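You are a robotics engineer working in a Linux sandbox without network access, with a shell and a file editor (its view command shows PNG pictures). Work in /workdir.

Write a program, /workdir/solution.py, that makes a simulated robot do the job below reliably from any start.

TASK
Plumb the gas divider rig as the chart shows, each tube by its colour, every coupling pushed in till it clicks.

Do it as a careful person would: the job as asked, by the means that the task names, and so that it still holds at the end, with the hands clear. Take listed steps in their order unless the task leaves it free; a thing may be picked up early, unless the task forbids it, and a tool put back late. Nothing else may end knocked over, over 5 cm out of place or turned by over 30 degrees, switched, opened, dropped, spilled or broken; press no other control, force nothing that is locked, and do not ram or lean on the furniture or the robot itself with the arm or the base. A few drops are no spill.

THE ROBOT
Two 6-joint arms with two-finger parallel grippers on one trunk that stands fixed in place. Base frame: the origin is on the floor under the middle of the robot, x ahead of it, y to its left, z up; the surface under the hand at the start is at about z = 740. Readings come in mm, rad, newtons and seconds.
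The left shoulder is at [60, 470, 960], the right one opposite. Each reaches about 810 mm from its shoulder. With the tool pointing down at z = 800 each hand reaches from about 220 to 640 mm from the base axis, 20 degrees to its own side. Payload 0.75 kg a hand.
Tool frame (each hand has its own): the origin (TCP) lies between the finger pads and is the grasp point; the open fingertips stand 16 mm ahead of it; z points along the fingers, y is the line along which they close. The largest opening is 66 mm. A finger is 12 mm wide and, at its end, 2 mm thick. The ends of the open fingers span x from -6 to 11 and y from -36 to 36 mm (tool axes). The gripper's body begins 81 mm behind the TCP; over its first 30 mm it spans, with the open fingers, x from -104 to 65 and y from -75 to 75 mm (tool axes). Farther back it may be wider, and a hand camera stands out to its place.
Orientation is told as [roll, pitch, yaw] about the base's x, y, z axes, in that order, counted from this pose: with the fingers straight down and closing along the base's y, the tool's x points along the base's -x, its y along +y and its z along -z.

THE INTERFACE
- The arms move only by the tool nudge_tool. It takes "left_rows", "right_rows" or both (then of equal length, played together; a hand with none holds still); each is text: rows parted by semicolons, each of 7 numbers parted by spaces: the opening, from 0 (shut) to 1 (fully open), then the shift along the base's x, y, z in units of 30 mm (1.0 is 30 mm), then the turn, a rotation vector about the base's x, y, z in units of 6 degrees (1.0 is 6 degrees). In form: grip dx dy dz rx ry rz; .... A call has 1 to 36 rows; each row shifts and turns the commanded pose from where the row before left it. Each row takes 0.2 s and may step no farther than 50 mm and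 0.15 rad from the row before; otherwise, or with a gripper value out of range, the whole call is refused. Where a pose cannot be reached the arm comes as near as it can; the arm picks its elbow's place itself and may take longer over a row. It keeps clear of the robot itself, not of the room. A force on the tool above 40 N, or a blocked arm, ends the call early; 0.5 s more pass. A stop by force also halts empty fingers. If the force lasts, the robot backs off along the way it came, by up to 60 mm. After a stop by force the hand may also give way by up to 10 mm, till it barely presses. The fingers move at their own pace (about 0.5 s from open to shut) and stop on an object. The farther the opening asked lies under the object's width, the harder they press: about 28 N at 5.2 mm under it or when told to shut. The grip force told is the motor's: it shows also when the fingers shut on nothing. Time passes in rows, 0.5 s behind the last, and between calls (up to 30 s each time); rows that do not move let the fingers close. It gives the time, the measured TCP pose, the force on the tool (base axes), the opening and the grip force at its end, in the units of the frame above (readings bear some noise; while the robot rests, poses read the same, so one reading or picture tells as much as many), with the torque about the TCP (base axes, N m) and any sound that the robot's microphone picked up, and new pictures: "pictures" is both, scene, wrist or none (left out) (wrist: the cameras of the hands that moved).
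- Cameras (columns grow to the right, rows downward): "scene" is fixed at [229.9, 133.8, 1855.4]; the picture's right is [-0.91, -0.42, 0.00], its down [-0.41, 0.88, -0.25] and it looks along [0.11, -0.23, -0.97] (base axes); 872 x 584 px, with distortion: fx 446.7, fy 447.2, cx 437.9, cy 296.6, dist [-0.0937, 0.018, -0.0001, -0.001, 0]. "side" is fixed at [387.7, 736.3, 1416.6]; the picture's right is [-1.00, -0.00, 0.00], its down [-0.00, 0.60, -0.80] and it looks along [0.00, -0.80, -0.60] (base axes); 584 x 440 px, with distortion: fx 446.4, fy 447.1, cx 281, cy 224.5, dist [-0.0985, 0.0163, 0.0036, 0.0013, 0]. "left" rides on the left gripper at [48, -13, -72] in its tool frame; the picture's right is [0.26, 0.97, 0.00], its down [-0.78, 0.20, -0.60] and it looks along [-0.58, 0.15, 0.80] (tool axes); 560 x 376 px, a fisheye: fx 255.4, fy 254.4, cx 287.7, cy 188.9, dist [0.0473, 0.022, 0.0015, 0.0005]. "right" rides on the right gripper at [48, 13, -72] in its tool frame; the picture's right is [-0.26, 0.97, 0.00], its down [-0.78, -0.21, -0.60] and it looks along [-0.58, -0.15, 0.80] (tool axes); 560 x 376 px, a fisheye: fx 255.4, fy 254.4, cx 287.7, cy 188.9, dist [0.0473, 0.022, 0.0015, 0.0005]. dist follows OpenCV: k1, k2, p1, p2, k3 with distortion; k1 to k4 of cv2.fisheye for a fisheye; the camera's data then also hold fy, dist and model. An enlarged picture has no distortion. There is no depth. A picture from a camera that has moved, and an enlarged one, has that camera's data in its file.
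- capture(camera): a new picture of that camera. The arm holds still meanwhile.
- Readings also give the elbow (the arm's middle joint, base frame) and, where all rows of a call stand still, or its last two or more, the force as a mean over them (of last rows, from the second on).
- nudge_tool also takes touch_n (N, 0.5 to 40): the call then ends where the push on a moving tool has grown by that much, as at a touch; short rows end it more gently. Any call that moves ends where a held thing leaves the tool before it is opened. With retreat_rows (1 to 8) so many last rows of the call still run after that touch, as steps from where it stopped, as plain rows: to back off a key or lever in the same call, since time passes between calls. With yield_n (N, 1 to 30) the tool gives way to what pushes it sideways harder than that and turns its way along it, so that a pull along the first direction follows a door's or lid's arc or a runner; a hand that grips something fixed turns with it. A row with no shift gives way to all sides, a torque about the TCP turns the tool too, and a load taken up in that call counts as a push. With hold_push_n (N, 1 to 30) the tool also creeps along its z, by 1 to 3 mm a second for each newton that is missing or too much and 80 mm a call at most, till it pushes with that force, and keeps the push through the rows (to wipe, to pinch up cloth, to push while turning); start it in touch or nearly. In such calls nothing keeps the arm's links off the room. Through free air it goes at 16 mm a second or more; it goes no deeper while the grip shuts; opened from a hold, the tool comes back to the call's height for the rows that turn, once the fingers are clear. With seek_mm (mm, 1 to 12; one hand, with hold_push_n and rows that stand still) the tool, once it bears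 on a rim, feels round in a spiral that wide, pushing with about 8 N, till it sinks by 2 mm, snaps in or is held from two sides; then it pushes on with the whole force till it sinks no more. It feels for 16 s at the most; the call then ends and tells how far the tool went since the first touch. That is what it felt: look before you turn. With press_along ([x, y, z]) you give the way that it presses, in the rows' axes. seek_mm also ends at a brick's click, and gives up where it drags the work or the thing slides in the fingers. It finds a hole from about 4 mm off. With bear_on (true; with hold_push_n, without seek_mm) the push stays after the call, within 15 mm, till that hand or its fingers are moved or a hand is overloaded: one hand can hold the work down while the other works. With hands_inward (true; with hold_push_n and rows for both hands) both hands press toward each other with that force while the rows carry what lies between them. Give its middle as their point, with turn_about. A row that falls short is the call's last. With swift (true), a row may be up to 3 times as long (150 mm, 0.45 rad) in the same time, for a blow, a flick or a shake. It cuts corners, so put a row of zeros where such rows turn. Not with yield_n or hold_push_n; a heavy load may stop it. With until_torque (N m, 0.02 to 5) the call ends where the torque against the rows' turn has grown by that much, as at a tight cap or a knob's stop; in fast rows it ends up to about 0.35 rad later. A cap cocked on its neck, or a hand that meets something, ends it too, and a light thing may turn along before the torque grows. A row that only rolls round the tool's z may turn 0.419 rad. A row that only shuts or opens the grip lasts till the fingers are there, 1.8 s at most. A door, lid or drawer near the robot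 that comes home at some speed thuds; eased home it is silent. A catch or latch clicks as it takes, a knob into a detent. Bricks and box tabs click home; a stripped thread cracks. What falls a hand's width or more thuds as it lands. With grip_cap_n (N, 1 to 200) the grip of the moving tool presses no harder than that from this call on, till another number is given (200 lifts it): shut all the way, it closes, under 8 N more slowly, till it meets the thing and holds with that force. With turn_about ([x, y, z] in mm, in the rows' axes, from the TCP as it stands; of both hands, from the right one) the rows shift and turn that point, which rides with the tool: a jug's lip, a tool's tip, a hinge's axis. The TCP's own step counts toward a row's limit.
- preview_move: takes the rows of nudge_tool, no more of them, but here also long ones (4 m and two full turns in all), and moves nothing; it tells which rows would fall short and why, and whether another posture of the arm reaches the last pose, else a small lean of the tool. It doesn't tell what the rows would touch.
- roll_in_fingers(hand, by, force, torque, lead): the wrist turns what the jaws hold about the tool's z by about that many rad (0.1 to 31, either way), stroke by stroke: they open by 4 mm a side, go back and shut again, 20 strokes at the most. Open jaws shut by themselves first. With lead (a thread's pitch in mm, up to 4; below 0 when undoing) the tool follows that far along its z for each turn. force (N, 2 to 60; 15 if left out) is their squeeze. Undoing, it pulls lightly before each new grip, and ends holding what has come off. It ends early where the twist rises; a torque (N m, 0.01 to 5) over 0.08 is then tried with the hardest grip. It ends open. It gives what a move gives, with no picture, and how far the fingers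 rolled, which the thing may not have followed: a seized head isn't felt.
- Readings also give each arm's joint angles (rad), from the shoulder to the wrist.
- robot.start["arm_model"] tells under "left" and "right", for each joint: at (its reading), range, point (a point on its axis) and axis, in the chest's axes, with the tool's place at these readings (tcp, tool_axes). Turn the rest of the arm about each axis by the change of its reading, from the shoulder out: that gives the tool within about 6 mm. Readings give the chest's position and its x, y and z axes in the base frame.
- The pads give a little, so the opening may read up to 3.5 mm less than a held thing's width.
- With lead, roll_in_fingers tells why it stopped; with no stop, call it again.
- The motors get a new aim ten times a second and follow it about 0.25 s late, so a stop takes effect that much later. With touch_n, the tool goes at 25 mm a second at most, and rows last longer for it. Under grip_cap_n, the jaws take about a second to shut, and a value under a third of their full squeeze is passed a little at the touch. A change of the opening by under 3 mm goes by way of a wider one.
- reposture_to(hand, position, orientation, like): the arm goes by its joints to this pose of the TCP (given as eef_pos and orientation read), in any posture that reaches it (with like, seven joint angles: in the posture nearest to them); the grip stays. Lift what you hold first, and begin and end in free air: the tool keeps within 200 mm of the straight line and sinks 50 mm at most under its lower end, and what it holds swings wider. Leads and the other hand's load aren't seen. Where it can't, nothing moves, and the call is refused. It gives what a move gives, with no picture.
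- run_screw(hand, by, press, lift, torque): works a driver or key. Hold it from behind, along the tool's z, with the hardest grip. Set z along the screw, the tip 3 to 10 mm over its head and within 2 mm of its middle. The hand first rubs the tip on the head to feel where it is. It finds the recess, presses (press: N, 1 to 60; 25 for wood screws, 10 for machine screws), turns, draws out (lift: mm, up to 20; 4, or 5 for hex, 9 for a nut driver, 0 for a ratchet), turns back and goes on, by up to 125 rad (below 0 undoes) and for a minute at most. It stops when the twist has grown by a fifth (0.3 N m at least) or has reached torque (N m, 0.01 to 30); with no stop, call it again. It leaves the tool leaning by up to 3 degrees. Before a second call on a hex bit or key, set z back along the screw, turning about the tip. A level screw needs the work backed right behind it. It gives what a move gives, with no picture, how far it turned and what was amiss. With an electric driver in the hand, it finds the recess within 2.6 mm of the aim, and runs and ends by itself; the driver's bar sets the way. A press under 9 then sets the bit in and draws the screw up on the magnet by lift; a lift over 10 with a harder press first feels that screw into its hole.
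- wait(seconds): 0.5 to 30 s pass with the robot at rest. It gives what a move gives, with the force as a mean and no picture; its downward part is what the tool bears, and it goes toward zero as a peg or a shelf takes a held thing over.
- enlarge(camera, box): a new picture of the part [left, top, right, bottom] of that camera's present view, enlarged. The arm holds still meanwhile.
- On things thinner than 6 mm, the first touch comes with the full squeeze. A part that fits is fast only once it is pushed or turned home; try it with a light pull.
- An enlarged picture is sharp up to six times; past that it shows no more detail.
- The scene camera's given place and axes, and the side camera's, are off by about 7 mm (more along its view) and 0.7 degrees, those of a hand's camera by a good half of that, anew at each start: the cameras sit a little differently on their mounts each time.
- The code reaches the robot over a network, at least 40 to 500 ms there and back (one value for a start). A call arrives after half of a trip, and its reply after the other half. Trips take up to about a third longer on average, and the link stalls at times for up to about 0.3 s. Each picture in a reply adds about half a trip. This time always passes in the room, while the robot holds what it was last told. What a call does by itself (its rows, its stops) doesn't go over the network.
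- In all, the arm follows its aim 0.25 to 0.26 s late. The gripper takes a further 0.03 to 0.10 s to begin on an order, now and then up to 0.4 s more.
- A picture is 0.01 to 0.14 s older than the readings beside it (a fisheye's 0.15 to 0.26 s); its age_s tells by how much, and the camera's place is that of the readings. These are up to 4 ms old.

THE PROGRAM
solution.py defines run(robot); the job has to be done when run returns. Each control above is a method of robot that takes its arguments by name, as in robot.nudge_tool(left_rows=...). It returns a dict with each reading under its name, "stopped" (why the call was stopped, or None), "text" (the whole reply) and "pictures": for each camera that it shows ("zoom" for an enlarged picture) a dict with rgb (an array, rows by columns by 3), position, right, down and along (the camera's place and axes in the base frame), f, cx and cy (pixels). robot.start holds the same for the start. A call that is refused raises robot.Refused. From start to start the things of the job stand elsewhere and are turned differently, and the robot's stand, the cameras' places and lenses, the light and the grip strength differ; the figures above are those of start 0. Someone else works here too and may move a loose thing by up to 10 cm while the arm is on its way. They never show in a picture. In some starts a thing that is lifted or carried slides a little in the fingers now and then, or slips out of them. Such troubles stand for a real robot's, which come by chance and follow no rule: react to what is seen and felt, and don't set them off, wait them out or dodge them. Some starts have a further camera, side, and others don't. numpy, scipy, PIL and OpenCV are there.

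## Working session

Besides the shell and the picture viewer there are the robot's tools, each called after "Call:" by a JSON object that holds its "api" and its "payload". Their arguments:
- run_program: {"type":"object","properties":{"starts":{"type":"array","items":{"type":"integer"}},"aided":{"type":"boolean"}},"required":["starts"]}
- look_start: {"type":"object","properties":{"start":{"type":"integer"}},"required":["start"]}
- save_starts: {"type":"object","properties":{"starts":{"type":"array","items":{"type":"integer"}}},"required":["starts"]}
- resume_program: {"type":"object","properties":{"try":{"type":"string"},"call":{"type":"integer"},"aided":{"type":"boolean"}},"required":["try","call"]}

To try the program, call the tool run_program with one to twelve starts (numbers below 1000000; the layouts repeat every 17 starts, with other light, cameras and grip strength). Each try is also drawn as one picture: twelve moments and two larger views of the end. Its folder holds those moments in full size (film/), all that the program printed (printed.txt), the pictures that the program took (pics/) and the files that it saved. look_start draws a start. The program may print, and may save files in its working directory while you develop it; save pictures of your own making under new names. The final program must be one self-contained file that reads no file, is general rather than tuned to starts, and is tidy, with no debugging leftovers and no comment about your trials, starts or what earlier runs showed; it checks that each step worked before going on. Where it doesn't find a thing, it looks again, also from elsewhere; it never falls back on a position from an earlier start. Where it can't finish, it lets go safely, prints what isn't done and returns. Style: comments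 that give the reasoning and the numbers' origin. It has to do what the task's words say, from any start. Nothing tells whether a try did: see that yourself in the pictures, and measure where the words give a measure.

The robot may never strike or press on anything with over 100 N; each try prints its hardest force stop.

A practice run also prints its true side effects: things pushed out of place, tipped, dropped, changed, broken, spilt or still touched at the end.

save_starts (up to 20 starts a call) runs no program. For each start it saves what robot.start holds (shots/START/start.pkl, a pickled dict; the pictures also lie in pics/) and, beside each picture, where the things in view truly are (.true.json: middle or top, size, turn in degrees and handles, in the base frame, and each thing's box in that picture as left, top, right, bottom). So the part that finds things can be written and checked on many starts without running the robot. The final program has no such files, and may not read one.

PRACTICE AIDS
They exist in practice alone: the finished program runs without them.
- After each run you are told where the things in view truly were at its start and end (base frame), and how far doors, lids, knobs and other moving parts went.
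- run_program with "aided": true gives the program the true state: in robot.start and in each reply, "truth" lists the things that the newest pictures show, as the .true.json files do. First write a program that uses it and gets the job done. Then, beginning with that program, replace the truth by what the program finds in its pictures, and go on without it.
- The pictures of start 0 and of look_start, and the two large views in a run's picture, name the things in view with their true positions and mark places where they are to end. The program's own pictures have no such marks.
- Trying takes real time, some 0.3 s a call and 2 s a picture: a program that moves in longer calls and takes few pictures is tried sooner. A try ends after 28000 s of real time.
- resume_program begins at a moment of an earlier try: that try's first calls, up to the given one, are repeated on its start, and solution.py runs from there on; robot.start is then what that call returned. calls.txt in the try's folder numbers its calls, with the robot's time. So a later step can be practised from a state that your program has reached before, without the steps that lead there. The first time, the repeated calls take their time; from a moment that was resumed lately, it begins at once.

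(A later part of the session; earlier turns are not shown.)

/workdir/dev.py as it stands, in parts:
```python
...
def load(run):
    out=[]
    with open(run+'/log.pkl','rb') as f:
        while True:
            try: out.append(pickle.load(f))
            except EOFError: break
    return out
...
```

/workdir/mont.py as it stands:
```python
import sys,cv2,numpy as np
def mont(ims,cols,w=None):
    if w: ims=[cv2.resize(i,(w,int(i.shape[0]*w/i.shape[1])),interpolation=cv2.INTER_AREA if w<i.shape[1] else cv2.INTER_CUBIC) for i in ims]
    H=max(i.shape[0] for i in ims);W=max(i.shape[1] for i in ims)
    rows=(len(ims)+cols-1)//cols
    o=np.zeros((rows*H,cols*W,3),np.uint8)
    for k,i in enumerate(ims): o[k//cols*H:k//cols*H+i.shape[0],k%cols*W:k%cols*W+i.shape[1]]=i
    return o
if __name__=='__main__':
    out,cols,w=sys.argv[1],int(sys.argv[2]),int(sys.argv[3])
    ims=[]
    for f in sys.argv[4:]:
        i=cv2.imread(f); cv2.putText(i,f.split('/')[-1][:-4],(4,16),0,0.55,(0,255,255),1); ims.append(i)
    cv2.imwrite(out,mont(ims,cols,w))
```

Call:
{"api": "run_program", "payload": {"starts": [96,97,98,99,100,101,102,103,104,105,106,107]}}

```text
start 96: the program ran to its end; ended at 1057 s after 539 calls; force stops 4, the hardest at 40 N; side effects: none; picture: runs/026_start96/film.png
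truly, at the start (base frame, mm): yellow tube middle [381.0, 88.0, 744.0]; yellow coupling middle [521.0, 127.0, 747.0], turned -99.0 degrees; yellow coupling middle [509.0, 48.0, 747.0], turned -99.0 degrees; red tube middle [291.0, 116.0, 743.0]; red coupling middle [428.0, 142.0, 747.0], turned -96.0 degrees; red coupling middle [420.0, 63.0, 747.0], turned -96.0 degrees; blue tube middle [322.0, -147.0, 744.0]; blue coupling middle [446.0, -72.0, 747.0], turned -75.0 degrees; blue coupling middle [456.0, -150.0, 747.0], turned -74.0 degrees; green tube middle [373.0, -391.0, 743.0]; green coupling middle [505.0, -436.0, 747.0], turned -126.0 degrees; green coupling middle [459.0, -501.0, 747.0], turned -126.0 degrees; purple tube middle [368.0, -257.0, 744.0]; purple coupling middle [501.0, -280.0, 747.0], turned -124.0 degrees; purple coupling middle [485.0, -316.0, 747.0], turned -99.0 degrees
truly, at the end (base frame, mm): yellow tube middle [427.0, 127.0, 757.0]; yellow coupling middle [553.0, 208.0, 780.0], turned -90.0 degrees; yellow coupling middle [553.0, 98.0, 780.0], turned -90.0 degrees; red tube middle [452.0, 111.0, 760.0]; red coupling middle [553.0, 282.0, 780.0], turned -90.0 degrees; red coupling middle [553.0, -62.0, 780.0], turned -89.0 degrees; blue tube middle [423.0, -45.0, 756.0]; blue coupling middle [552.0, 32.0, 780.0], turned -89.0 degrees; blue coupling middle [553.0, -130.0, 780.0], turned -90.0 degrees; green tube middle [438.0, -295.0, 762.0]; green coupling middle [553.0, -198.0, 780.0], turned -90.0 degrees; green coupling middle [552.0, -292.0, 779.0], turned -92.0 degrees; purple tube middle [422.0, -408.0, 758.0]; purple coupling middle [553.0, -358.0, 780.0], turned -90.0 degrees; purple coupling middle [553.0, -470.0, 780.0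], turned -90.0 degrees
The chart has red from supply SPAN to divider SPAN.
The chart has yellow from supply AIR to scrubber IN.
The chart has green from divider MIX to flow meter IN.
The chart has blue from scrubber OUT to divider AIR.
The chart has purple from flow meter OUT to analyser feed IN.
The blue tube has clicked into scrubber OUT.
The green tube has clicked into divider MIX.
The red tube has clicked into supply SPAN.
The purple tube has clicked into analyser feed IN.
The yellow tube has clicked into scrubber IN.
The yellow tube has clicked into supply AIR.
The purple tube has clicked into flow meter OUT.
The green tube has clicked into flow meter IN.
The blue tube has clicked into divider AIR.
At divider SPAN, the right arm stopped in row 3 (right hand): the force on the tool passed its limit at 40 N (the readings are from after the stop); the commanded pose is now the measured one
At divider SPAN, the right arm stopped in row 3 (right hand): the force on the tool passed its limit at 40 N (the readings are from after the stop); the commanded pose is now the measured one
At divider SPAN, the right arm stopped in row 3 (right hand): the force on the tool passed its limit at 40 N (the readings are from after the stop); the commanded pose is now the measured one
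At divider SPAN, the right arm stopped in row 3 (right hand): the force on the tool passed its limit at 40 N (the readings are from after the stop); the commanded pose is now the measured one
Setback: the red coupling doesn't click in divider SPAN
The red tube has clicked into divider SPAN.
The rig is plumbed as the chart shows.

start 97: the program ran to its end; ended at 742 s after 379 calls; force stops 0; side effects: none; picture: runs/026_start97/film.png
truly, at the start (base frame, mm): yellow tube middle [275.0, 174.0, 744.0]; yellow coupling middle [409.0, 140.0, 747.0], turned -120.0 degrees; yellow coupling middle [374.0, 73.0, 747.0], turned -118.0 degrees; red tube middle [289.0, 236.0, 744.0]; red coupling middle [425.0, 273.0, 747.0], turned -92.0 degrees; red coupling middle [421.0, 196.0, 747.0], turned -92.0 degrees; blue tube middle [317.0, -13.0, 744.0]; blue coupling middle [439.0, 72.0, 747.0], turned -88.0 degrees; blue coupling middle [442.0, -8.0, 747.0], turned -88.0 degrees; green tube middle [342.0, -317.0, 743.0]; green coupling middle [482.0, -318.0, 747.0], turned -107.0 degrees; green coupling middle [459.0, -394.0, 747.0], turned -107.0 degrees; purple tube middle [290.0, -87.0, 743.0]; purple coupling middle [427.0, -61.0, 747.0], turned -96.0 degrees; purple coupling middle [420.0, -140.0, 747.0], turned -96.0 degrees
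truly, at the end (base frame, mm): yellow tube middle [413.0, 145.0, 767.0]; yellow coupling middle [503.0, 258.0, 780.0], turned -89.0 degrees; yellow coupling middle [503.0, 148.0, 780.0], turned -90.0 degrees; red tube middle [411.0, 171.0, 761.0]; red coupling middle [502.0, 332.0, 780.0], turned -90.0 degrees; red coupling middle [502.0, -12.0, 780.0], turned -90.0 degrees; blue tube middle [378.0, -23.0, 757.0]; blue coupling middle [503.0, 82.0, 780.0], turned -90.0 degrees; blue coupling middle [503.0, -80.0, 780.0], turned -90.0 degrees; green tube middle [371.0, -201.0, 758.0]; green coupling middle [503.0, -148.0, 780.0], turned -90.0 degrees; green coupling middle [503.0, -242.0, 780.0], turned -90.0 degrees; purple tube middle [371.0, -370.0, 757.0]; purple coupling middle [503.0, -308.0, 779.0], turned -90.0 degrees; purple coupling middle [503.0, -420.0, 780.0], turned -90.0 degrees; bridge tube middle [378.0, 830.0, 773.0], turned -90.0 degrees
The chart has red from supply SPAN to divider SPAN.
The chart has yellow from supply AIR to scrubber IN.
The chart has green from divider MIX to flow meter IN.
The chart has blue from scrubber OUT to divider AIR.
The chart has purple from flow meter OUT to analyser feed IN.
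The red tube has clicked into supply SPAN.
The yellow tube has clicked into supply AIR.
The yellow tube has clicked into scrubber IN.
The blue tube has clicked into scrubber OUT.
The green tube has clicked into divider MIX.
The green tube has clicked into flow meter IN.
The purple tube has clicked into analyser feed IN.
The purple tube has clicked into flow meter OUT.
The blue tube has clicked into divider AIR.
Setback: the left arm stopped in row 9 (left hand): the held thing left the tool; the commanded pose is now the measured one
The red tube has clicked into divider SPAN.
The rig is plumbed as the chart shows.

start 98: the program ran to its end; ended at 723 s after 377 calls; force stops 1, the hardest at 40 N; side effects: none; picture: runs/026_start98/film.png
truly, at the start (base frame, mm): yellow tube middle [355.0, 58.0, 745.0]; yellow coupling middle [490.0, 72.0, 747.0], turned -99.0 degrees; yellow coupling middle [478.0, -7.0, 747.0], turned -99.0 degrees; red tube middle [272.0, 73.0, 743.0]; red coupling middle [382.0, 158.0, 747.0], turned -69.0 degrees; red coupling middle [411.0, 84.0, 747.0], turned -69.0 degrees; blue tube middle [375.0, -154.0, 743.0]; blue coupling middle [497.0, -85.0, 747.0], turned -77.0 degrees; blue coupling middle [514.0, -164.0, 747.0], turned -78.0 degrees; green tube middle [375.0, -296.0, 744.0]; green coupling middle [510.0, -331.0, 747.0], turned -120.0 degrees; green coupling middle [469.0, -399.0, 747.0], turned -120.0 degrees; purple tube middle [337.0, -238.0, 744.0]; purple coupling middle [472.0, -257.0, 747.0], turned -115.0 degrees; purple coupling middle [445.0, -333.0, 747.0], turned -114.0 degrees
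truly, at the end (base frame, mm): yellow tube middle [437.0, 131.0, 763.0]; yellow coupling middle [552.0, 208.0, 780.0], turned -90.0 degrees; yellow coupling middle [552.0, 98.0, 780.0], turned -90.0 degrees; red tube middle [451.0, 115.0, 762.0]; red coupling middle [553.0, 282.0, 780.0], turned -90.0 degrees; red coupling middle [553.0, -62.0, 780.0], turned -90.0 degrees; blue tube middle [423.0, -55.0, 757.0]; blue coupling middle [553.0, 32.0, 780.0], turned -89.0 degrees; blue coupling middle [553.0, -130.0, 780.0], turned -90.0 degrees; green tube middle [421.0, -235.0, 757.0]; green coupling middle [552.0, -198.0, 780.0], turned -90.0 degrees; green coupling middle [553.0, -292.0, 780.0], turned -90.0 degrees; purple tube middle [421.0, -419.0, 759.0]; purple coupling middle [553.0, -358.0, 780.0], turned -91.0 degrees; purple coupling middle [553.0, -470.0, 780.0], turned -90.0 degrees
The chart has red from supply SPAN to divider SPAN.
The chart has yellow from supply AIR to scrubber IN.
The chart has green from divider MIX to flow meter IN.
The chart has blue from scrubber OUT to divider AIR.
The chart has purple from flow meter OUT to analyser feed IN.
The green tube has clicked into divider MIX.
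The blue tube has clicked into divider AIR.
The red tube has clicked into supply SPAN.
The yellow tube has clicked into supply AIR.
The yellow tube has clicked into scrubber IN.
At analyser feed IN, the right arm stopped in row 3 (right hand): the force on the tool passed its limit at 40 N (the readings are from after the stop); the commanded pose is now the measured one
The purple tube has clicked into analyser feed IN.
The purple tube has clicked into flow meter OUT.
The blue tube has clicked into scrubber OUT.
The green tube has clicked into flow meter IN.
The red tube has clicked into divider SPAN.
The rig is plumbed as the chart shows.

start 99: the program ran to its end; ended at 817 s after 407 calls; force stops 1, the hardest at 40 N; side effects: none; picture: runs/026_start99/film.png
truly, at the start (base frame, mm): yellow tube middle [331.0, -68.0, 743.0]; yellow coupling middle [412.0, 47.0, 747.0], turned -52.0 degrees; yellow coupling middle [461.0, -16.0, 747.0], turned -52.0 degrees; red tube middle [331.0, 245.0, 743.0]; red coupling middle [455.0, 309.0, 747.0], turned -79.0 degrees; red coupling middle [470.0, 230.0, 747.0], turned -79.0 degrees; blue tube middle [300.0, -155.0, 746.0]; blue coupling middle [430.0, -99.0, 747.0], turned -81.0 degrees; blue coupling middle [436.0, -178.0, 747.0], turned -87.0 degrees; green tube middle [348.0, -452.0, 743.0]; green coupling middle [454.0, -361.0, 747.0], turned -66.0 degrees; green coupling middle [487.0, -434.0, 747.0], turned -66.0 degrees; purple tube middle [312.0, -233.0, 743.0]; purple coupling middle [451.0, -236.0, 747.0], turned -108.0 degrees; purple coupling middle [427.0, -312.0, 747.0], turned -108.0 degrees
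truly, at the end (base frame, mm): yellow tube middle [423.0, 140.0, 755.0]; yellow coupling middle [553.0, 208.0, 780.0], turned -90.0 degrees; yellow coupling middle [553.0, 98.0, 780.0], turned -90.0 degrees; red tube middle [450.0, 111.0, 763.0]; red coupling middle [553.0, 282.0, 780.0], turned -90.0 degrees; red coupling middle [553.0, -62.0, 779.0], turned -90.0 degrees; blue tube middle [423.0, -55.0, 757.0]; blue coupling middle [553.0, 32.0, 780.0], turned -88.0 degrees; blue coupling middle [553.0, -130.0, 780.0], turned -90.0 degrees; green tube middle [421.0, -238.0, 758.0]; green coupling middle [553.0, -198.0, 780.0], turned -89.0 degrees; green coupling middle [553.0, -292.0, 780.0], turned -90.0 degrees; purple tube middle [422.0, -423.0, 757.0]; purple coupling middle [553.0, -358.0, 780.0], turned -89.0 degrees; purple coupling middle [553.0, -470.0, 780.0], turned -90.0 degrees; bridge tube middle [358.0, 780.0, 773.0], turned -90.0 degrees
The chart has red from supply SPAN to divider SPAN.
The chart has yellow from supply AIR to scrubber IN.
The chart has green from divider MIX to flow meter IN.
The chart has blue from scrubber OUT to divider AIR.
The chart has purple from flow meter OUT to analyser feed IN.
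The blue tube has clicked into divider AIR.
The purple tube has clicked into analyser feed IN.
The red tube has clicked into supply SPAN.
The yellow tube has clicked into supply AIR.
The yellow tube has clicked into scrubber IN.
The blue tube has clicked into scrubber OUT.
The green tube has clicked into divider MIX.
The green tube has clicked into flow meter IN.
The purple tube has clicked into flow meter OUT.
At divider SPAN, the right arm stopped in row 3 (right hand): the force on the tool passed its limit at 40 N (the readings are from after the stop); the commanded pose is now the measured one
The red tube has clicked into divider SPAN.
The rig is plumbed as the chart shows.

start 100: the program ran to its end; ended at 975 s after 517 calls; force stops 0; side effects: none; picture: runs/026_start100/film.png
truly, at the start (base frame, mm): yellow tube middle [287.0, 104.0, 744.0]; yellow coupling middle [440.0, 129.0, 747.0], turned -95.0 degrees; yellow coupling middle [398.0, 56.0, 747.0], turned -91.0 degrees; red tube middle [286.0, 307.0, 743.0]; red coupling middle [414.0, 363.0, 747.0], turned -83.0 degrees; red coupling middle [424.0, 283.0, 747.0], turned -83.0 degrees; blue tube middle [267.0, -10.0, 744.0]; blue coupling middle [406.0, -16.0, 747.0], turned -110.0 degrees; blue coupling middle [380.0, -93.0, 747.0], turned -111.0 degrees; green tube middle [333.0, -329.0, 743.0]; green coupling middle [466.0, -372.0, 747.0], turned -125.0 degrees; green coupling middle [420.0, -438.0, 747.0], turned -124.0 degrees; purple tube middle [334.0, -273.0, 745.0]; purple coupling middle [460.0, -215.0, 747.0], turned -81.0 degrees; purple coupling middle [474.0, -291.0, 747.0], turned -87.0 degrees; tubing chart middle [733.0, -129.0, 931.0], turned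 -85.0 degrees
truly, at the end (base frame, mm): yellow tube middle [371.0, 204.0, 756.0]; yellow coupling middle [503.0, 258.0, 780.0], turned -91.0 degrees; yellow coupling middle [502.0, 148.0, 779.0], turned -91.0 degrees; red tube middle [400.0, 161.0, 763.0]; red coupling middle [503.0, 332.0, 780.0], turned -90.0 degrees; red coupling middle [503.0, -12.0, 780.0], turned -90.0 degrees; blue tube middle [373.0, -4.0, 757.0]; blue coupling middle [503.0, 82.0, 780.0], turned -91.0 degrees; blue coupling middle [503.0, -80.0, 780.0], turned -90.0 degrees; green tube middle [371.0, -187.0, 758.0]; green coupling middle [503.0, -148.0, 780.0], turned -89.0 degrees; green coupling middle [502.0, -242.0, 780.0], turned -90.0 degrees; purple tube middle [380.0, -343.0, 754.0]; purple coupling middle [503.0, -308.0, 780.0], turned -90.0 degrees; purple coupling middle [503.0, -420.0, 780.0], turned -89.0 degrees; bridge tube middle [378.0, 830.0, 773.0], turned -90.0 degrees
The chart has red from supply SPAN to divider SPAN.
The chart has yellow from supply AIR to scrubber IN.
The chart has green from divider MIX to flow meter IN.
The chart has blue from scrubber OUT to divider AIR.
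The chart has purple from flow meter OUT to analyser feed IN.
The blue tube has clicked into divider AIR.
The purple tube has clicked into analyser feed IN.
The red tube has clicked into supply SPAN.
The green tube has clicked into divider MIX.
The yellow tube has clicked into supply AIR.
The yellow tube has clicked into scrubber IN.
The blue tube has clicked into scrubber OUT.
The red tube has clicked into divider SPAN.
The green tube has clicked into flow meter IN.
The purple tube has clicked into flow meter OUT.
The rig is plumbed as the chart shows.

start 101: the program ran to its end; ended at 931 s after 435 calls; force stops 5, the hardest at 40 N; side effects: none; picture: runs/026_start101/film.png
truly, at the start (base frame, mm): yellow tube middle [330.0, 111.0, 743.0]; yellow coupling middle [468.0, 131.0, 747.0], turned -98.0 degrees; yellow coupling middle [456.0, 52.0, 747.0], turned -98.0 degrees; red tube middle [282.0, 353.0, 743.0]; red coupling middle [421.0, 336.0, 747.0], turned -114.0 degrees; red coupling middle [389.0, 263.0, 747.0], turned -114.0 degrees; blue tube middle [298.0, -196.0, 744.0]; blue coupling middle [423.0, -137.0, 747.0], turned -80.0 degrees; blue coupling middle [437.0, -216.0, 747.0], turned -81.0 degrees; green tube middle [305.0, -381.0, 743.0]; green coupling middle [445.0, -377.0, 747.0], turned -105.0 degrees; green coupling middle [424.0, -454.0, 747.0], turned -105.0 degrees; purple tube middle [303.0, -227.0, 743.0]; purple coupling middle [436.0, -181.0, 747.0], turned -85.0 degrees; purple coupling middle [438.0, -261.0, 747.0], turned -87.0 degrees
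truly, at the end (base frame, mm): yellow tube middle [373.0, 191.0, 755.0]; yellow coupling middle [502.0, 258.0, 780.0], turned -90.0 degrees; yellow coupling middle [503.0, 148.0, 779.0], turned -90.0 degrees; red tube middle [400.0, 161.0, 762.0]; red coupling middle [502.0, 332.0, 780.0], turned -91.0 degrees; red coupling middle [503.0, -12.0, 779.0], turned -91.0 degrees; blue tube middle [384.0, 37.0, 757.0]; blue coupling middle [503.0, 82.0, 780.0], turned -90.0 degrees; blue coupling middle [503.0, -80.0, 780.0], turned -90.0 degrees; green tube middle [384.0, -244.0, 759.0]; green coupling middle [503.0, -148.0, 780.0], turned -90.0 degrees; green coupling middle [503.0, -242.0, 780.0], turned -89.0 degrees; purple tube middle [396.0, -305.0, 760.0]; purple coupling middle [502.0, -308.0, 780.0], turned -89.0 degrees; purple coupling middle [503.0, -420.0, 780.0], turned -90.0 degrees
The chart has red from supply SPAN to divider SPAN.
The chart has yellow from supply AIR to scrubber IN.
The chart has green from divider MIX to flow meter IN.
The chart has blue from scrubber OUT to divider AIR.
The chart has purple from flow meter OUT to analyser feed IN.
The blue tube has clicked into scrubber OUT.
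The blue tube has clicked into divider AIR.
The purple tube has clicked into analyser feed IN.
The purple tube has clicked into flow meter OUT.
At divider MIX, the right arm stopped in row 3 (right hand): the force on the tool passed its limit at 40 N (the readings are from after the stop); the commanded pose is now the measured one
The green tube has clicked into divider MIX.
The green tube has clicked into flow meter IN.
At supply SPAN, the left arm stopped in row 3 (left hand): the force on the tool passed its limit at 40 N (the readings are from after the stop); the commanded pose is now the measured one
At supply SPAN, the left arm stopped in row 3 (left hand): the force on the tool passed its limit at 40 N (the readings are from after the stop); the commanded pose is now the measured one
At supply SPAN, the left arm stopped in row 3 (left hand): the force on the tool passed its limit at 40 N (the readings are from after the stop); the commanded pose is now the measured one
The red tube has clicked into supply SPAN.
The yellow tube has clicked into supply AIR.
The yellow tube has clicked into scrubber IN.
At divider SPAN, the left arm stopped in row 3 (left hand): the force on the tool passed its limit at 40 N (the readings are from after the stop); the commanded pose is now the measured one
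The red tube has clicked into divider SPAN.
The rig is plumbed as the chart shows.

start 102: the program ran to its end; ended at 699 s after 374 calls; force stops 0; side effects: none; picture: runs/026_start102/film.png
truly, at the start (base frame, mm): yellow tube middle [294.0, 86.0, 744.0]; yellow coupling middle [407.0, 167.0, 747.0], turned -69.0 degrees; yellow coupling middle [435.0, 91.0, 747.0], turned -74.0 degrees; red tube middle [271.0, 234.0, 743.0]; red coupling middle [393.0, 302.0, 747.0], turned -78.0 degrees; red coupling middle [410.0, 223.0, 747.0], turned -78.0 degrees; blue tube middle [328.0, -10.0, 743.0]; blue coupling middle [467.0, -3.0, 747.0], turned -102.0 degrees; blue coupling middle [448.0, -81.0, 747.0], turned -104.0 degrees; green tube middle [353.0, -384.0, 743.0]; green coupling middle [492.0, -402.0, 747.0], turned -114.0 degrees; green coupling middle [459.0, -476.0, 747.0], turned -114.0 degrees; purple tube middle [326.0, -203.0, 743.0]; purple coupling middle [450.0, -139.0, 747.0], turned -79.0 degrees; purple coupling middle [465.0, -217.0, 747.0], turned -79.0 degrees
truly, at the end (base frame, mm): yellow tube middle [421.0, 196.0, 756.0]; yellow coupling middle [553.0, 258.0, 780.0], turned -90.0 degrees; yellow coupling middle [552.0, 148.0, 780.0], turned -91.0 degrees; red tube middle [450.0, 161.0, 761.0]; red coupling middle [552.0, 332.0, 779.0], turned -90.0 degrees; red coupling middle [553.0, -12.0, 780.0], turned -91.0 degrees; blue tube middle [423.0, -4.0, 757.0]; blue coupling middle [552.0, 82.0, 780.0], turned -91.0 degrees; blue coupling middle [553.0, -80.0, 780.0], turned -90.0 degrees; green tube middle [422.0, -186.0, 758.0]; green coupling middle [553.0, -148.0, 780.0], turned -90.0 degrees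; green coupling middle [553.0, -242.0, 780.0], turned -90.0 degrees; purple tube middle [422.0, -355.0, 757.0]; purple coupling middle [553.0, -308.0, 780.0], turned -90.0 degrees; purple coupling middle [553.0, -420.0, 779.0], turned -90.0 degrees
The chart has red from supply SPAN to divider SPAN.
The chart has yellow from supply AIR to scrubber IN.
The chart has green from divider MIX to flow meter IN.
The chart has blue from scrubber OUT to divider AIR.
The chart has purple from flow meter OUT to analyser feed IN.
The yellow tube has clicked into scrubber IN.
The yellow tube has clicked into supply AIR.
The blue tube has clicked into divider AIR.
The blue tube has clicked into scrubber OUT.
The red tube has clicked into supply SPAN.
The red tube has clicked into divider SPAN.
The green tube has clicked into divider MIX.
Setback: the purple coupling has slid too far in the fingers
The purple tube has clicked into flow meter OUT.
The green tube has clicked into flow meter IN.
The purple tube has clicked into analyser feed IN.
The rig is plumbed as the chart shows.

start 103: the program ran to its end; ended at 767 s after 405 calls; force stops 0; side effects: none; picture: runs/026_start103/film.png
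truly, at the start (base frame, mm): yellow tube middle [292.0, 6.0, 743.0]; yellow coupling middle [411.0, 78.0, 747.0], turned -76.0 degrees; yellow coupling middle [431.0, 1.0, 747.0], turned -76.0 degrees; red tube middle [295.0, 200.0, 743.0]; red coupling middle [403.0, 289.0, 747.0], turned -67.0 degrees; red coupling middle [434.0, 216.0, 747.0], turned -67.0 degrees; blue tube middle [331.0, -248.0, 743.0]; blue coupling middle [457.0, -188.0, 747.0], turned -82.0 degrees; blue coupling middle [469.0, -267.0, 747.0], turned -82.0 degrees; green tube middle [347.0, -443.0, 743.0]; green coupling middle [470.0, -377.0, 747.0], turned -78.0 degrees; green coupling middle [486.0, -455.0, 747.0], turned -78.0 degrees; purple tube middle [316.0, -286.0, 744.0]; purple coupling middle [443.0, -229.0, 747.0], turned -79.0 degrees; purple coupling middle [455.0, -308.0, 747.0], turned -80.0 degrees
truly, at the end (base frame, mm): yellow tube middle [422.0, 148.0, 756.0]; yellow coupling middle [553.0, 208.0, 780.0], turned -90.0 degrees; yellow coupling middle [552.0, 98.0, 780.0], turned -90.0 degrees; red tube middle [449.0, 111.0, 763.0]; red coupling middle [551.0, 282.0, 780.0], turned -90.0 degrees; red coupling middle [553.0, -62.0, 780.0], turned -90.0 degrees; blue tube middle [423.0, -45.0, 757.0]; blue coupling middle [553.0, 32.0, 780.0], turned -89.0 degrees; blue coupling middle [552.0, -130.0, 780.0], turned -89.0 degrees; green tube middle [421.0, -238.0, 758.0]; green coupling middle [553.0, -198.0, 780.0], turned -89.0 degrees; green coupling middle [553.0, -292.0, 780.0], turned -90.0 degrees; purple tube middle [422.0, -425.0, 757.0]; purple coupling middle [553.0, -358.0, 780.0], turned -90.0 degrees; purple coupling middle [553.0, -470.0, 780.0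], turned -90.0 degrees
The chart has red from supply SPAN to divider SPAN.
The chart has yellow from supply AIR to scrubber IN.
The chart has green from divider MIX to flow meter IN.
The chart has blue from scrubber OUT to divider AIR.
The chart has purple from flow meter OUT to analyser feed IN.
The purple tube has clicked into analyser feed IN.
The yellow tube has clicked into supply AIR.
The red tube has clicked into supply SPAN.
The yellow tube has clicked into scrubber IN.
The blue tube has clicked into scrubber OUT.
The blue tube has clicked into divider AIR.
The green tube has clicked into divider MIX.
The green tube has clicked into flow meter IN.
The purple tube has clicked into flow meter OUT.
The red tube has clicked into divider SPAN.
The rig is plumbed as the chart shows.

start 104: the program ran to its end; ended at 800 s after 377 calls; force stops 1, the hardest at 40 N; side effects: none; picture: runs/026_start104/film.png
truly, at the start (base frame, mm): yellow tube middle [350.0, 64.0, 743.0]; yellow coupling middle [490.0, 64.0, 747.0], turned -107.0 degrees; yellow coupling middle [467.0, -13.0, 747.0], turned -107.0 degrees; red tube middle [338.0, 251.0, 743.0]; red coupling middle [477.0, 234.0, 747.0], turned -114.0 degrees; red coupling middle [445.0, 161.0, 747.0], turned -114.0 degrees; blue tube middle [334.0, -115.0, 743.0]; blue coupling middle [470.0, -85.0, 747.0], turned -94.0 degrees; blue coupling middle [464.0, -164.0, 747.0], turned -94.0 degrees; green tube middle [276.0, -397.0, 743.0]; green coupling middle [410.0, -359.0, 747.0], turned -91.0 degrees; green coupling middle [409.0, -439.0, 747.0], turned -91.0 degrees; purple tube middle [353.0, -290.0, 744.0]; purple coupling middle [484.0, -289.0, 747.0], turned -96.0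 degrees; purple coupling middle [476.0, -368.0, 747.0], turned -96.0 degrees
truly, at the end (base frame, mm): yellow tube middle [421.0, 148.0, 756.0]; yellow coupling middle [552.0, 208.0, 780.0], turned -90.0 degrees; yellow coupling middle [553.0, 98.0, 780.0], turned -90.0 degrees; red tube middle [450.0, 111.0, 762.0]; red coupling middle [552.0, 282.0, 780.0], turned -90.0 degrees; red coupling middle [553.0, -62.0, 780.0], turned -90.0 degrees; blue tube middle [423.0, -52.0, 757.0]; blue coupling middle [553.0, 32.0, 780.0], turned -90.0 degrees; blue coupling middle [553.0, -130.0, 780.0], turned -90.0 degrees; green tube middle [424.0, -266.0, 758.0]; green coupling middle [552.0, -198.0, 780.0], turned -89.0 degrees; green coupling middle [553.0, -292.0, 780.0], turned -90.0 degrees; purple tube middle [424.0, -392.0, 760.0]; purple coupling middle [552.0, -358.0, 780.0], turned -91.0 degrees; purple coupling middle [553.0, -470.0, 780.0], turned -89.0 degrees; bridge tube middle [358.0, 780.0, 773.0], turned -90.0 degrees
The chart has red from supply SPAN to divider SPAN.
The chart has yellow from supply AIR to scrubber IN.
The chart has green from divider MIX to flow meter IN.
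The chart has blue from scrubber OUT to divider AIR.
The chart has purple from flow meter OUT to analyser feed IN.
The yellow tube has clicked into supply AIR.
The yellow tube has clicked into scrubber IN.
At divider AIR, the right arm stopped in row 3 (right hand): the force on the tool passed its limit at 40 N (the readings are from after the stop); the commanded pose is now the measured one
The blue tube has clicked into divider AIR.
The blue tube has clicked into scrubber OUT.
The red tube has clicked into supply SPAN.
The red tube has clicked into divider SPAN.
The green tube has clicked into divider MIX.
The green tube has clicked into flow meter IN.
The purple tube has clicked into analyser feed IN.
The purple tube has clicked into flow meter OUT.
The rig is plumbed as the chart shows.

start 105: the program ran to its end; ended at 850 s after 454 calls; force stops 0; side effects: none; picture: runs/026_start105/film.png
truly, at the start (base frame, mm): yellow tube middle [355.0, -82.0, 743.0]; yellow coupling middle [459.0, 11.0, 747.0], turned -65.0 degrees; yellow coupling middle [493.0, -61.0, 747.0], turned -65.0 degrees; red tube middle [361.0, 257.0, 743.0]; red coupling middle [497.0, 225.0, 747.0], turned -120.0 degrees; red coupling middle [457.0, 156.0, 747.0], turned -120.0 degrees; blue tube middle [306.0, -228.0, 743.0]; blue coupling middle [419.0, -146.0, 747.0], turned -70.0 degrees; blue coupling middle [445.0, -222.0, 747.0], turned -72.0 degrees; green tube middle [346.0, -469.0, 743.0]; green coupling middle [482.0, -500.0, 747.0], turned -120.0 degrees; green coupling middle [442.0, -570.0, 747.0], turned -120.0 degrees; purple tube middle [291.0, -335.0, 744.0]; purple coupling middle [414.0, -268.0, 747.0], turned -76.0 degrees; purple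 coupling middle [430.0, -347.0, 747.0], turned -80.0 degrees
truly, at the end (base frame, mm): yellow tube middle [422.0, 96.0, 757.0]; yellow coupling middle [553.0, 158.0, 780.0], turned -90.0 degrees; yellow coupling middle [553.0, 48.0, 780.0], turned -90.0 degrees; red tube middle [451.0, 61.0, 762.0]; red coupling middle [553.0, 232.0, 780.0], turned -90.0 degrees; red coupling middle [553.0, -112.0, 780.0], turned -89.0 degrees; blue tube middle [423.0, -104.0, 758.0]; blue coupling middle [553.0, -18.0, 780.0], turned -90.0 degrees; blue coupling middle [553.0, -180.0, 780.0], turned -90.0 degrees; green tube middle [430.0, -331.0, 761.0]; green coupling middle [553.0, -248.0, 780.0], turned -90.0 degrees; green coupling middle [553.0, -342.0, 780.0], turned -91.0 degrees; purple tube middle [421.0, -466.0, 760.0]; purple coupling middle [553.0, -408.0, 780.0], turned -90.0 degrees; purple coupling middle [553.0, -520.0, 780.0], turned -90.0 degrees; bridge tube middle [498.0, 730.0, 773.0], turned -90.0 degrees
The chart has red from supply SPAN to divider SPAN.
The chart has yellow from supply AIR to scrubber IN.
The chart has green from divider MIX to flow meter IN.
The chart has blue from scrubber OUT to divider AIR.
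The chart has purple from flow meter OUT to analyser feed IN.
The red tube has clicked into supply SPAN.
The blue tube has clicked into divider AIR.
The green tube has clicked into divider MIX.
The purple tube has clicked into analyser feed IN.
The purple tube has clicked into flow meter OUT.
The green tube has clicked into flow meter IN.
The yellow tube has clicked into supply AIR.
The yellow tube has clicked into scrubber IN.
The blue tube has clicked into scrubber OUT.
The red tube has clicked into divider SPAN.
The rig is plumbed as the chart shows.

start 106: the program ran to its end; ended at 893 s after 466 calls; force stops 0; side effects: none; picture: runs/026_start106/film.png
truly, at the start (base frame, mm): yellow tube middle [274.0, 126.0, 743.0]; yellow coupling middle [394.0, 198.0, 747.0], turned -76.0 degrees; yellow coupling middle [413.0, 120.0, 747.0], turned -76.0 degrees; red tube middle [324.0, 291.0, 743.0]; red coupling middle [435.0, 376.0, 747.0], turned -69.0 degrees; red coupling middle [463.0, 301.0, 747.0], turned -69.0 degrees; blue tube middle [289.0, 82.0, 744.0]; blue coupling middle [433.0, 48.0, 747.0], turned -122.0 degrees; blue coupling middle [375.0, -16.0, 747.0], turned -112.0 degrees; green tube middle [303.0, -273.0, 743.0]; green coupling middle [442.0, -287.0, 747.0], turned -112.0 degrees; green coupling middle [411.0, -361.0, 747.0], turned -112.0 degrees; purple tube middle [358.0, -128.0, 743.0]; purple coupling middle [492.0, -166.0, 747.0], turned -122.0 degrees; purple coupling middle [450.0, -233.0, 747.0], turned -122.0 degrees
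truly, at the end (base frame, mm): yellow tube middle [371.0, 252.0, 755.0]; yellow coupling middle [502.0, 308.0, 780.0], turned -90.0 degrees; yellow coupling middle [502.0, 198.0, 779.0], turned -90.0 degrees; red tube middle [399.0, 211.0, 763.0]; red coupling middle [502.0, 382.0, 780.0], turned -90.0 degrees; red coupling middle [503.0, 38.0, 780.0], turned -91.0 degrees; blue tube middle [373.0, 46.0, 756.0]; blue coupling middle [503.0, 132.0, 780.0], turned -90.0 degrees; blue coupling middle [502.0, -30.0, 780.0], turned -89.0 degrees; green tube middle [371.0, -144.0, 757.0]; green coupling middle [503.0, -98.0, 780.0], turned -90.0 degrees; green coupling middle [502.0, -192.0, 780.0], turned -90.0 degrees; purple tube middle [380.0, -277.0, 758.0]; purple coupling middle [502.0, -258.0, 780.0], turned -90.0 degrees; purple coupling middle [503.0, -370.0, 780.0], turned -90.0 degrees
The chart has red from supply SPAN to divider SPAN.
The chart has yellow from supply AIR to scrubber IN.
The chart has green from divider MIX to flow meter IN.
The chart has blue from scrubber OUT to divider AIR.
The chart has purple from flow meter OUT to analyser feed IN.
The blue tube has clicked into divider AIR.
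The red tube has clicked into supply SPAN.
The green tube has clicked into divider MIX.
The purple tube has clicked into analyser feed IN.
The purple tube has clicked into flow meter OUT.
The green tube has clicked into flow meter IN.
The yellow tube has clicked into supply AIR.
The yellow tube has clicked into scrubber IN.
The blue tube has clicked into scrubber OUT.
The red tube has clicked into divider SPAN.
The rig is plumbed as the chart shows.

start 107: the program ran to its end; ended at 940 s after 410 calls; force stops 0; side effects: none; picture: runs/026_start107/film.png
truly, at the start (base frame, mm): yellow tube middle [305.0, 54.0, 743.0]; yellow coupling middle [426.0, 124.0, 747.0], turned -77.0 degrees; yellow coupling middle [444.0, 46.0, 747.0], turned -77.0 degrees; red tube middle [360.0, 257.0, 743.0]; red coupling middle [467.0, 347.0, 747.0], turned -67.0 degrees; red coupling middle [499.0, 273.0, 747.0], turned -67.0 degrees; blue tube middle [306.0, -77.0, 743.0]; blue coupling middle [432.0, -15.0, 747.0], turned -80.0 degrees; blue coupling middle [445.0, -94.0, 747.0], turned -80.0 degrees; green tube middle [343.0, -384.0, 743.0]; green coupling middle [460.0, -308.0, 747.0], turned -74.0 degrees; green coupling middle [483.0, -385.0, 747.0], turned -74.0 degrees; purple tube middle [380.0, -221.0, 743.0]; purple coupling middle [511.0, -171.0, 747.0], turned -86.0 degrees; purple coupling middle [517.0, -250.0, 747.0], turned -86.0 degrees
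truly, at the end (base frame, mm): yellow tube middle [421.0, 203.0, 756.0]; yellow coupling middle [553.0, 258.0, 780.0], turned -90.0 degrees; yellow coupling middle [552.0, 148.0, 780.0], turned -89.0 degrees; red tube middle [449.0, 162.0, 763.0]; red coupling middle [552.0, 332.0, 780.0], turned -90.0 degrees; red coupling middle [552.0, -12.0, 780.0], turned -91.0 degrees; blue tube middle [423.0, -4.0, 757.0]; blue coupling middle [553.0, 82.0, 780.0], turned -91.0 degrees; blue coupling middle [553.0, -80.0, 780.0], turned -90.0 degrees; green tube middle [421.0, -189.0, 758.0]; green coupling middle [553.0, -148.0, 780.0], turned -90.0 degrees; green coupling middle [553.0, -242.0, 780.0], turned -90.0 degrees; purple tube middle [422.0, -370.0, 756.0]; purple coupling middle [553.0, -308.0, 780.0], turned -90.0 degrees; purple coupling middle [553.0, -420.0, 780.0], turned -90.0 degrees; peg board middle [428.0, 830.0, 750.0], turned -90.0 degrees
The chart has red from supply SPAN to divider SPAN.
The chart has yellow from supply AIR to scrubber IN.
The chart has green from divider MIX to flow meter IN.
The chart has blue from scrubber OUT to divider AIR.
The chart has purple from flow meter OUT to analyser feed IN.
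The red tube has clicked into supply SPAN.
The blue tube has clicked into divider AIR.
The purple tube has clicked into analyser feed IN.
The green tube has clicked into divider MIX.
The green tube has clicked into flow meter IN.
The purple tube has clicked into flow meter OUT.
The yellow tube has clicked into supply AIR.
The yellow tube has clicked into scrubber IN.
The blue tube has clicked into scrubber OUT.
The red tube has clicked into divider SPAN.
The rig is plumbed as the chart shows.
```

```bash
cd /workdir; awk '{printf "%s%s ", $1, ($4=="enlarge"?"E":"")}' runs/026_start103/calls.txt | grep -o '[0-9]*E' | tr '\n' ' '; echo; ls runs/026_start103/pics | grep zoom.png | head -24 | tr '\n' ' '; python3 mont.py v/a.png 7 220 $(ls runs/026_start103/pics/*zoom.png | head -28); python3 - <<'E'
import json,glob
f=sorted(glob.glob('/workdir/shots/*/pics/*scene*.true.json')+glob.glob('/workdir/shots/*/*scene*.true.json'))[0];print(str(json.load(open(f)))[:500])
E
```

```text
32E 34E 36E 38E 56E 58E 60E 68E 70E 87E 89E 91E 110E 113E 121E 123E 142E 150E 152E 166E 185E 193E 195E 211E 219E 221E 243E 251E 253E 272E 292E 300E 302E 320E 328E 330E 347E 356E 358E 375E 383E 385E 
044_zoom.png 047_zoom.png 049_zoom.png 052_zoom.png 075_zoom.png 077_zoom.png 079_zoom.png 089_zoom.png 091_zoom.png 111_zoom.png 114_zoom.png 116_zoom.png 138_zoom.png 141_zoom.png 150_zoom.png 152_zoom.png 174_zoom.png 183_zoom.png 185_zoom.png 200_zoom.png 221_zoom.png 230_zoom.png 232_zoom.png 250_zoom.png {'time_s': 0.0, 'things': [{'name': 'yellow tube', 'centre': [294.0, 86.0, 744.0], 'corners': [[211.0, 94.0, 742.0], [239.0, 26.0, 746.0], [412.0, 84.0, 747.0], [384.0, 159.0, 747.0]], 'top_z': 747.0, 'box': [379, 357, 462, 391]}, {'name': 'yellow coupling', 'centre': [407.0, 167.0, 747.0], 'size':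 [14.0, 14.0, 48.0], 'yaw': -69.0, 'tilt': 90, 'foot_top_z': [740.0, 754.0], 'box': [360, 386, 380, 393]}, {'name': 'yellow coupling', 'centre': [435.0, 91.0, 747.0], 'size': [14.0, 14.0, 48.0], 'yaw':
```

View /workdir/v/a.png

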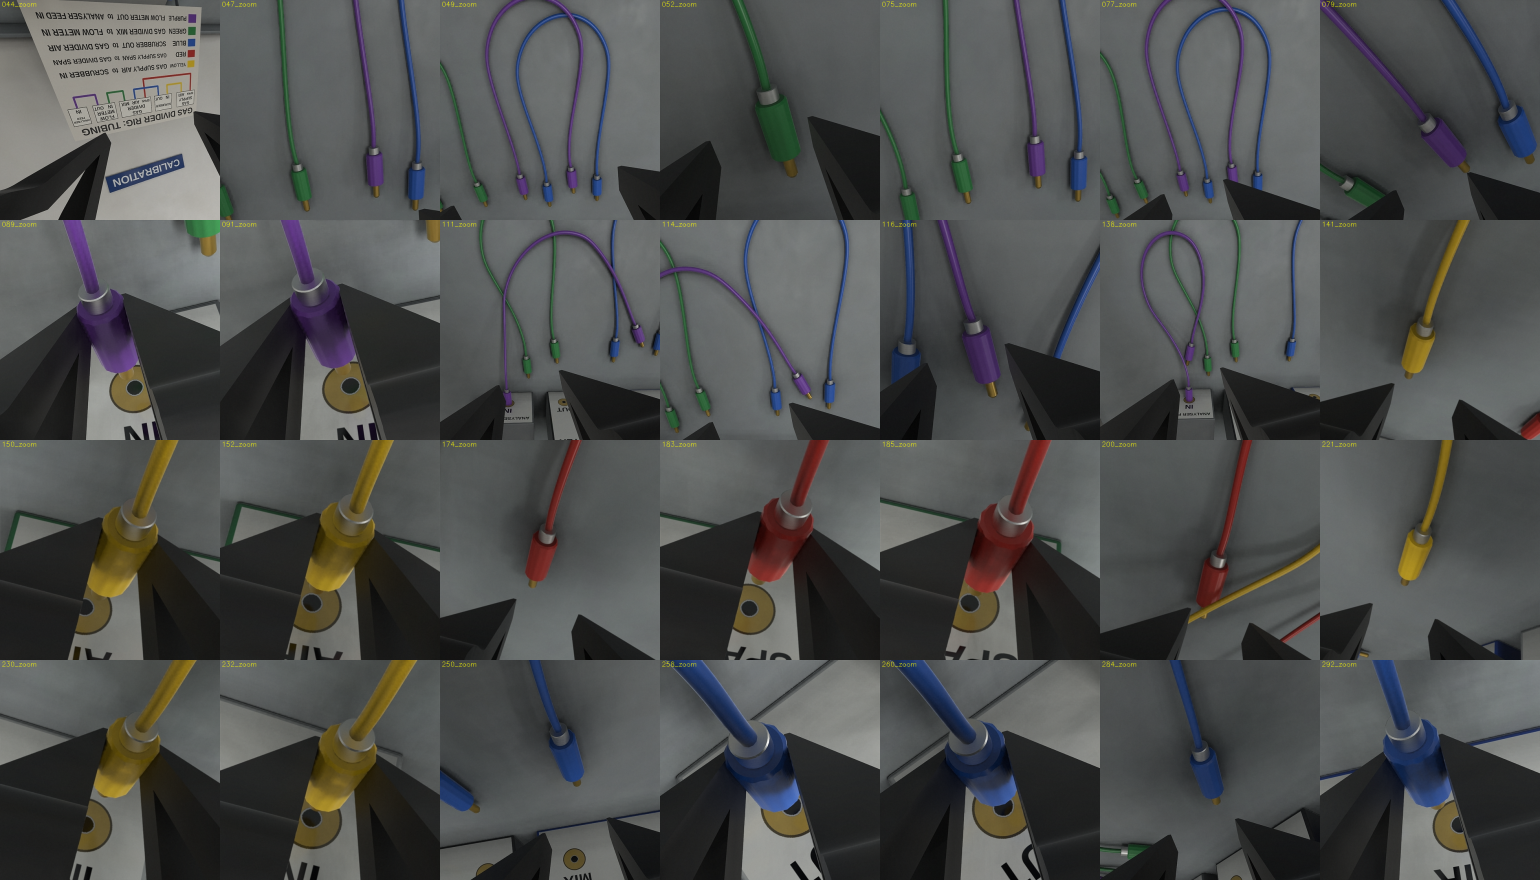

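```bash
cd /workdir && sed -n '150,167p' runs/026_start103/calls.txt | tr '\n' ';'; cat > solution.py <<'E'
def run(robot):
    s=robot.start
    print({k:s[k] for k in s if k in('time','heard','stopped','left_eef_pos','left_ft_force','left_opening')})
    r=robot.capture(camera='left')
    print([(t['name'],t['centre']) for t in r['truth'] if t['name']=='red coupling'])
E
```

```text
150 297.9 s enlarge;151 300.0 s nudge_tool;152 300.0 s enlarge;153 301.5 s nudge_tool;154 303.5 s nudge_tool;155 304.7 s nudge_tool;156 305.9 s nudge_tool;157 307.1 s nudge_tool;158 308.1 s nudge_tool;159 309.1 s nudge_tool;160 310.0 s nudge_tool;161 311.4 s nudge_tool;162 314.2 s nudge_tool;163 316.5 s nudge_tool;164 318.7 s nudge_tool;165 330.0 s nudge_tool;166 330.0 s enlarge;167 331.8 s nudge_tool;
```

Call:
{"api": "resume_program", "payload": {"try": "026_start103", "call": 161, "aided": true}}

```text
start 103: the program ran to its end; ended at 312 s after 1 calls; force stops 0; side effects: none; picture: runs/027_start103/film.png
truly, at the start (base frame, mm): yellow tube middle [292.0, 6.0, 743.0]; yellow coupling middle [411.0, 78.0, 747.0], turned -76.0 degrees; yellow coupling middle [431.0, 1.0, 747.0], turned -76.0 degrees; red tube middle [295.0, 200.0, 743.0]; red coupling middle [403.0, 289.0, 747.0], turned -67.0 degrees; red coupling middle [434.0, 216.0, 747.0], turned -67.0 degrees; blue tube middle [331.0, -248.0, 743.0]; blue coupling middle [457.0, -188.0, 747.0], turned -82.0 degrees; blue coupling middle [469.0, -267.0, 747.0], turned -82.0 degrees; green tube middle [347.0, -443.0, 743.0]; green coupling middle [470.0, -377.0, 747.0], turned -78.0 degrees; green coupling middle [486.0, -455.0, 747.0], turned -78.0 degrees; purple tube middle [316.0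, -286.0, 744.0]; purple coupling middle [443.0, -229.0, 747.0], turned -79.0 degrees; purple coupling middle [455.0, -308.0, 747.0], turned -80.0 degrees
truly, at the end (base frame, mm): yellow tube middle [382.0, 159.0, 750.0]; yellow coupling middle [553.0, 208.0, 780.0], turned -91.0 degrees; yellow coupling middle [433.0, -2.0, 747.0], turned -132.0 degrees; red tube middle [375.0, 226.0, 751.0]; red coupling middle [551.0, 282.0, 780.0], turned -91.0 degrees; red coupling middle [436.0, 215.0, 747.0], turned -52.0 degrees; blue tube middle [331.0, -248.0, 743.0]; blue coupling middle [457.0, -188.0, 747.0], turned -82.0 degrees; blue coupling middle [469.0, -267.0, 747.0], turned -82.0 degrees; green tube middle [355.0, -430.0, 743.0]; green coupling middle [470.0, -377.0, 747.0], turned -79.0 degrees; green coupling middle [501.0, -430.0, 747.0], turned -85.0 degrees; purple tube middle [391.0, -483.0, 751.0]; purple coupling middle [476.0, -466.0, 747.0], turned -103.0 degrees; purple coupling middle [553.0, -470.0, 780.0], turned -90.0 degrees
{'stopped': None, 'time': 311.4, 'left_eef_pos': [528.6, 281.3, 842.2], 'left_ft_force': [14.2, -6.9, -7.2], 'left_opening': 29.6}
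[('red coupling', [551.0, 282.0, 780.0]), ('red coupling', [436.0, 215.0, 747.0])]
```

```bash
cd /workdir && cat > solution.py <<'E'
def run(robot):
    def show(s): print({k:s[k] for k in s if k in('heard','stopped','left_eef_pos','left_ft_force')},[t['centre'] for t in s.get('truth',[]) if t['name']=='red coupling'][:1])
    show(robot.start);show(robot.capture(camera='left'))
    for d in (1,1,1,1,-2,-2,-2,-2):
        show(robot.nudge_tool(left_rows='0 %f 0 0 0 0 0;0 0 0 0 0 0 0'%(d/30),pictures='wrist'))
E
grep -h '  home' runs/02[0245]_*/dbg.txt | tr -d '[]' | awk '{print int($2*2)/2}' | sort -n | uniq -c | tr '\n' ';'
```

```text
      1 10.5;      8 11;     29 11.5;     56 12;     78 12.5;    114 13;     81 13.5;     55 14;     23 14.5;      6 15;      1 15.5;      1 16;      1 18.5;      1 19;      1 23.5;      1 25;      1 25.5;
```

Call:
{"api": "resume_program", "payload": {"try": "026_start103", "call": 157, "aided": true}}

```text
start 103: the program ran to its end; ended at 315 s after 9 calls; force stops 0; side effects: red tube a is still touched; picture: runs/028_start103/film.png
truly, at the start (base frame, mm): yellow tube middle [292.0, 6.0, 743.0]; yellow coupling middle [411.0, 78.0, 747.0], turned -76.0 degrees; yellow coupling middle [431.0, 1.0, 747.0], turned -76.0 degrees; red tube middle [295.0, 200.0, 743.0]; red coupling middle [403.0, 289.0, 747.0], turned -67.0 degrees; red coupling middle [434.0, 216.0, 747.0], turned -67.0 degrees; blue tube middle [331.0, -248.0, 743.0]; blue coupling middle [457.0, -188.0, 747.0], turned -82.0 degrees; blue coupling middle [469.0, -267.0, 747.0], turned -82.0 degrees; green tube middle [347.0, -443.0, 743.0]; green coupling middle [470.0, -377.0, 747.0], turned -78.0 degrees; green coupling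 middle [486.0, -455.0, 747.0], turned -78.0 degrees; purple tube middle [316.0, -286.0, 744.0]; purple coupling middle [443.0, -229.0, 747.0], turned -79.0 degrees; purple coupling middle [455.0, -308.0, 747.0], turned -80.0 degrees
truly, at the end (base frame, mm): yellow tube middle [382.0, 160.0, 750.0]; yellow coupling middle [553.0, 208.0, 780.0], turned -91.0 degrees; yellow coupling middle [433.0, -2.0, 747.0], turned -132.0 degrees; red tube middle [376.0, 226.0, 750.0]; red coupling middle [553.0, 282.0, 780.0], turned -90.0 degrees; red coupling middle [437.0, 215.0, 747.0], turned -52.0 degrees; blue tube middle [331.0, -248.0, 743.0]; blue coupling middle [457.0, -188.0, 747.0], turned -82.0 degrees; blue coupling middle [469.0, -267.0, 747.0], turned -82.0 degrees; green tube middle [355.0, -430.0, 743.0]; green coupling middle [470.0, -377.0, 747.0], turned -79.0 degrees; green coupling middle [501.0, -430.0, 747.0], turned -85.0 degrees; purple tube middle [391.0, -483.0, 751.0]; purple coupling middle [476.0, -466.0, 747.0], turned -103.0 degrees; purple coupling middle [553.0, -470.0, 780.0], turned -90.0 degrees
{'stopped': None, 'left_eef_pos': [545.3, 281.7, 790.4], 'left_ft_force': [-20.0, 3.5, 3.0], 'heard': 'snap'} [[551.0, 282.0, 780.0]]
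{'stopped': None} [[551.0, 282.0, 780.0]]
{'stopped': None, 'left_eef_pos': [545.6, 281.6, 790.4], 'left_ft_force': [-25.5, 5.7, 3.6]} [[552.0, 282.0, 780.0]]
{'stopped': None, 'left_eef_pos': [546.8, 281.4, 790.1], 'left_ft_force': [-28.7, 7.8, 4.5]} [[553.0, 282.0, 780.0]]
{'stopped': None, 'left_eef_pos': [546.9, 281.3, 790.1], 'left_ft_force': [-33.3, 9.7, 5.8]} [[553.0, 282.0, 780.0]]
{'stopped': None, 'left_eef_pos': [547.0, 281.3, 790.0], 'left_ft_force': [-32.6, 8.2, 6.4]} [[553.0, 282.0, 780.0]]
{'stopped': None, 'left_eef_pos': [547.0, 281.3, 790.0], 'left_ft_force': [-22.3, 4.3, 5.7]} [[553.0, 282.0, 780.0]]
{'stopped': None, 'left_eef_pos': [547.0, 281.2, 790.0], 'left_ft_force': [-12.1, 0.1, 5.4]} [[553.0, 282.0, 780.0]]
{'stopped': None, 'left_eef_pos': [547.0, 281.3, 789.9], 'left_ft_force': [-2.0, -6.7, 3.9]} [[553.0, 282.0, 780.0]]
{'stopped': None, 'left_eef_pos': [546.9, 281.3, 789.8], 'left_ft_force': [2.2, -6.9, 1.2]} [[553.0, 282.0, 780.0]]
```

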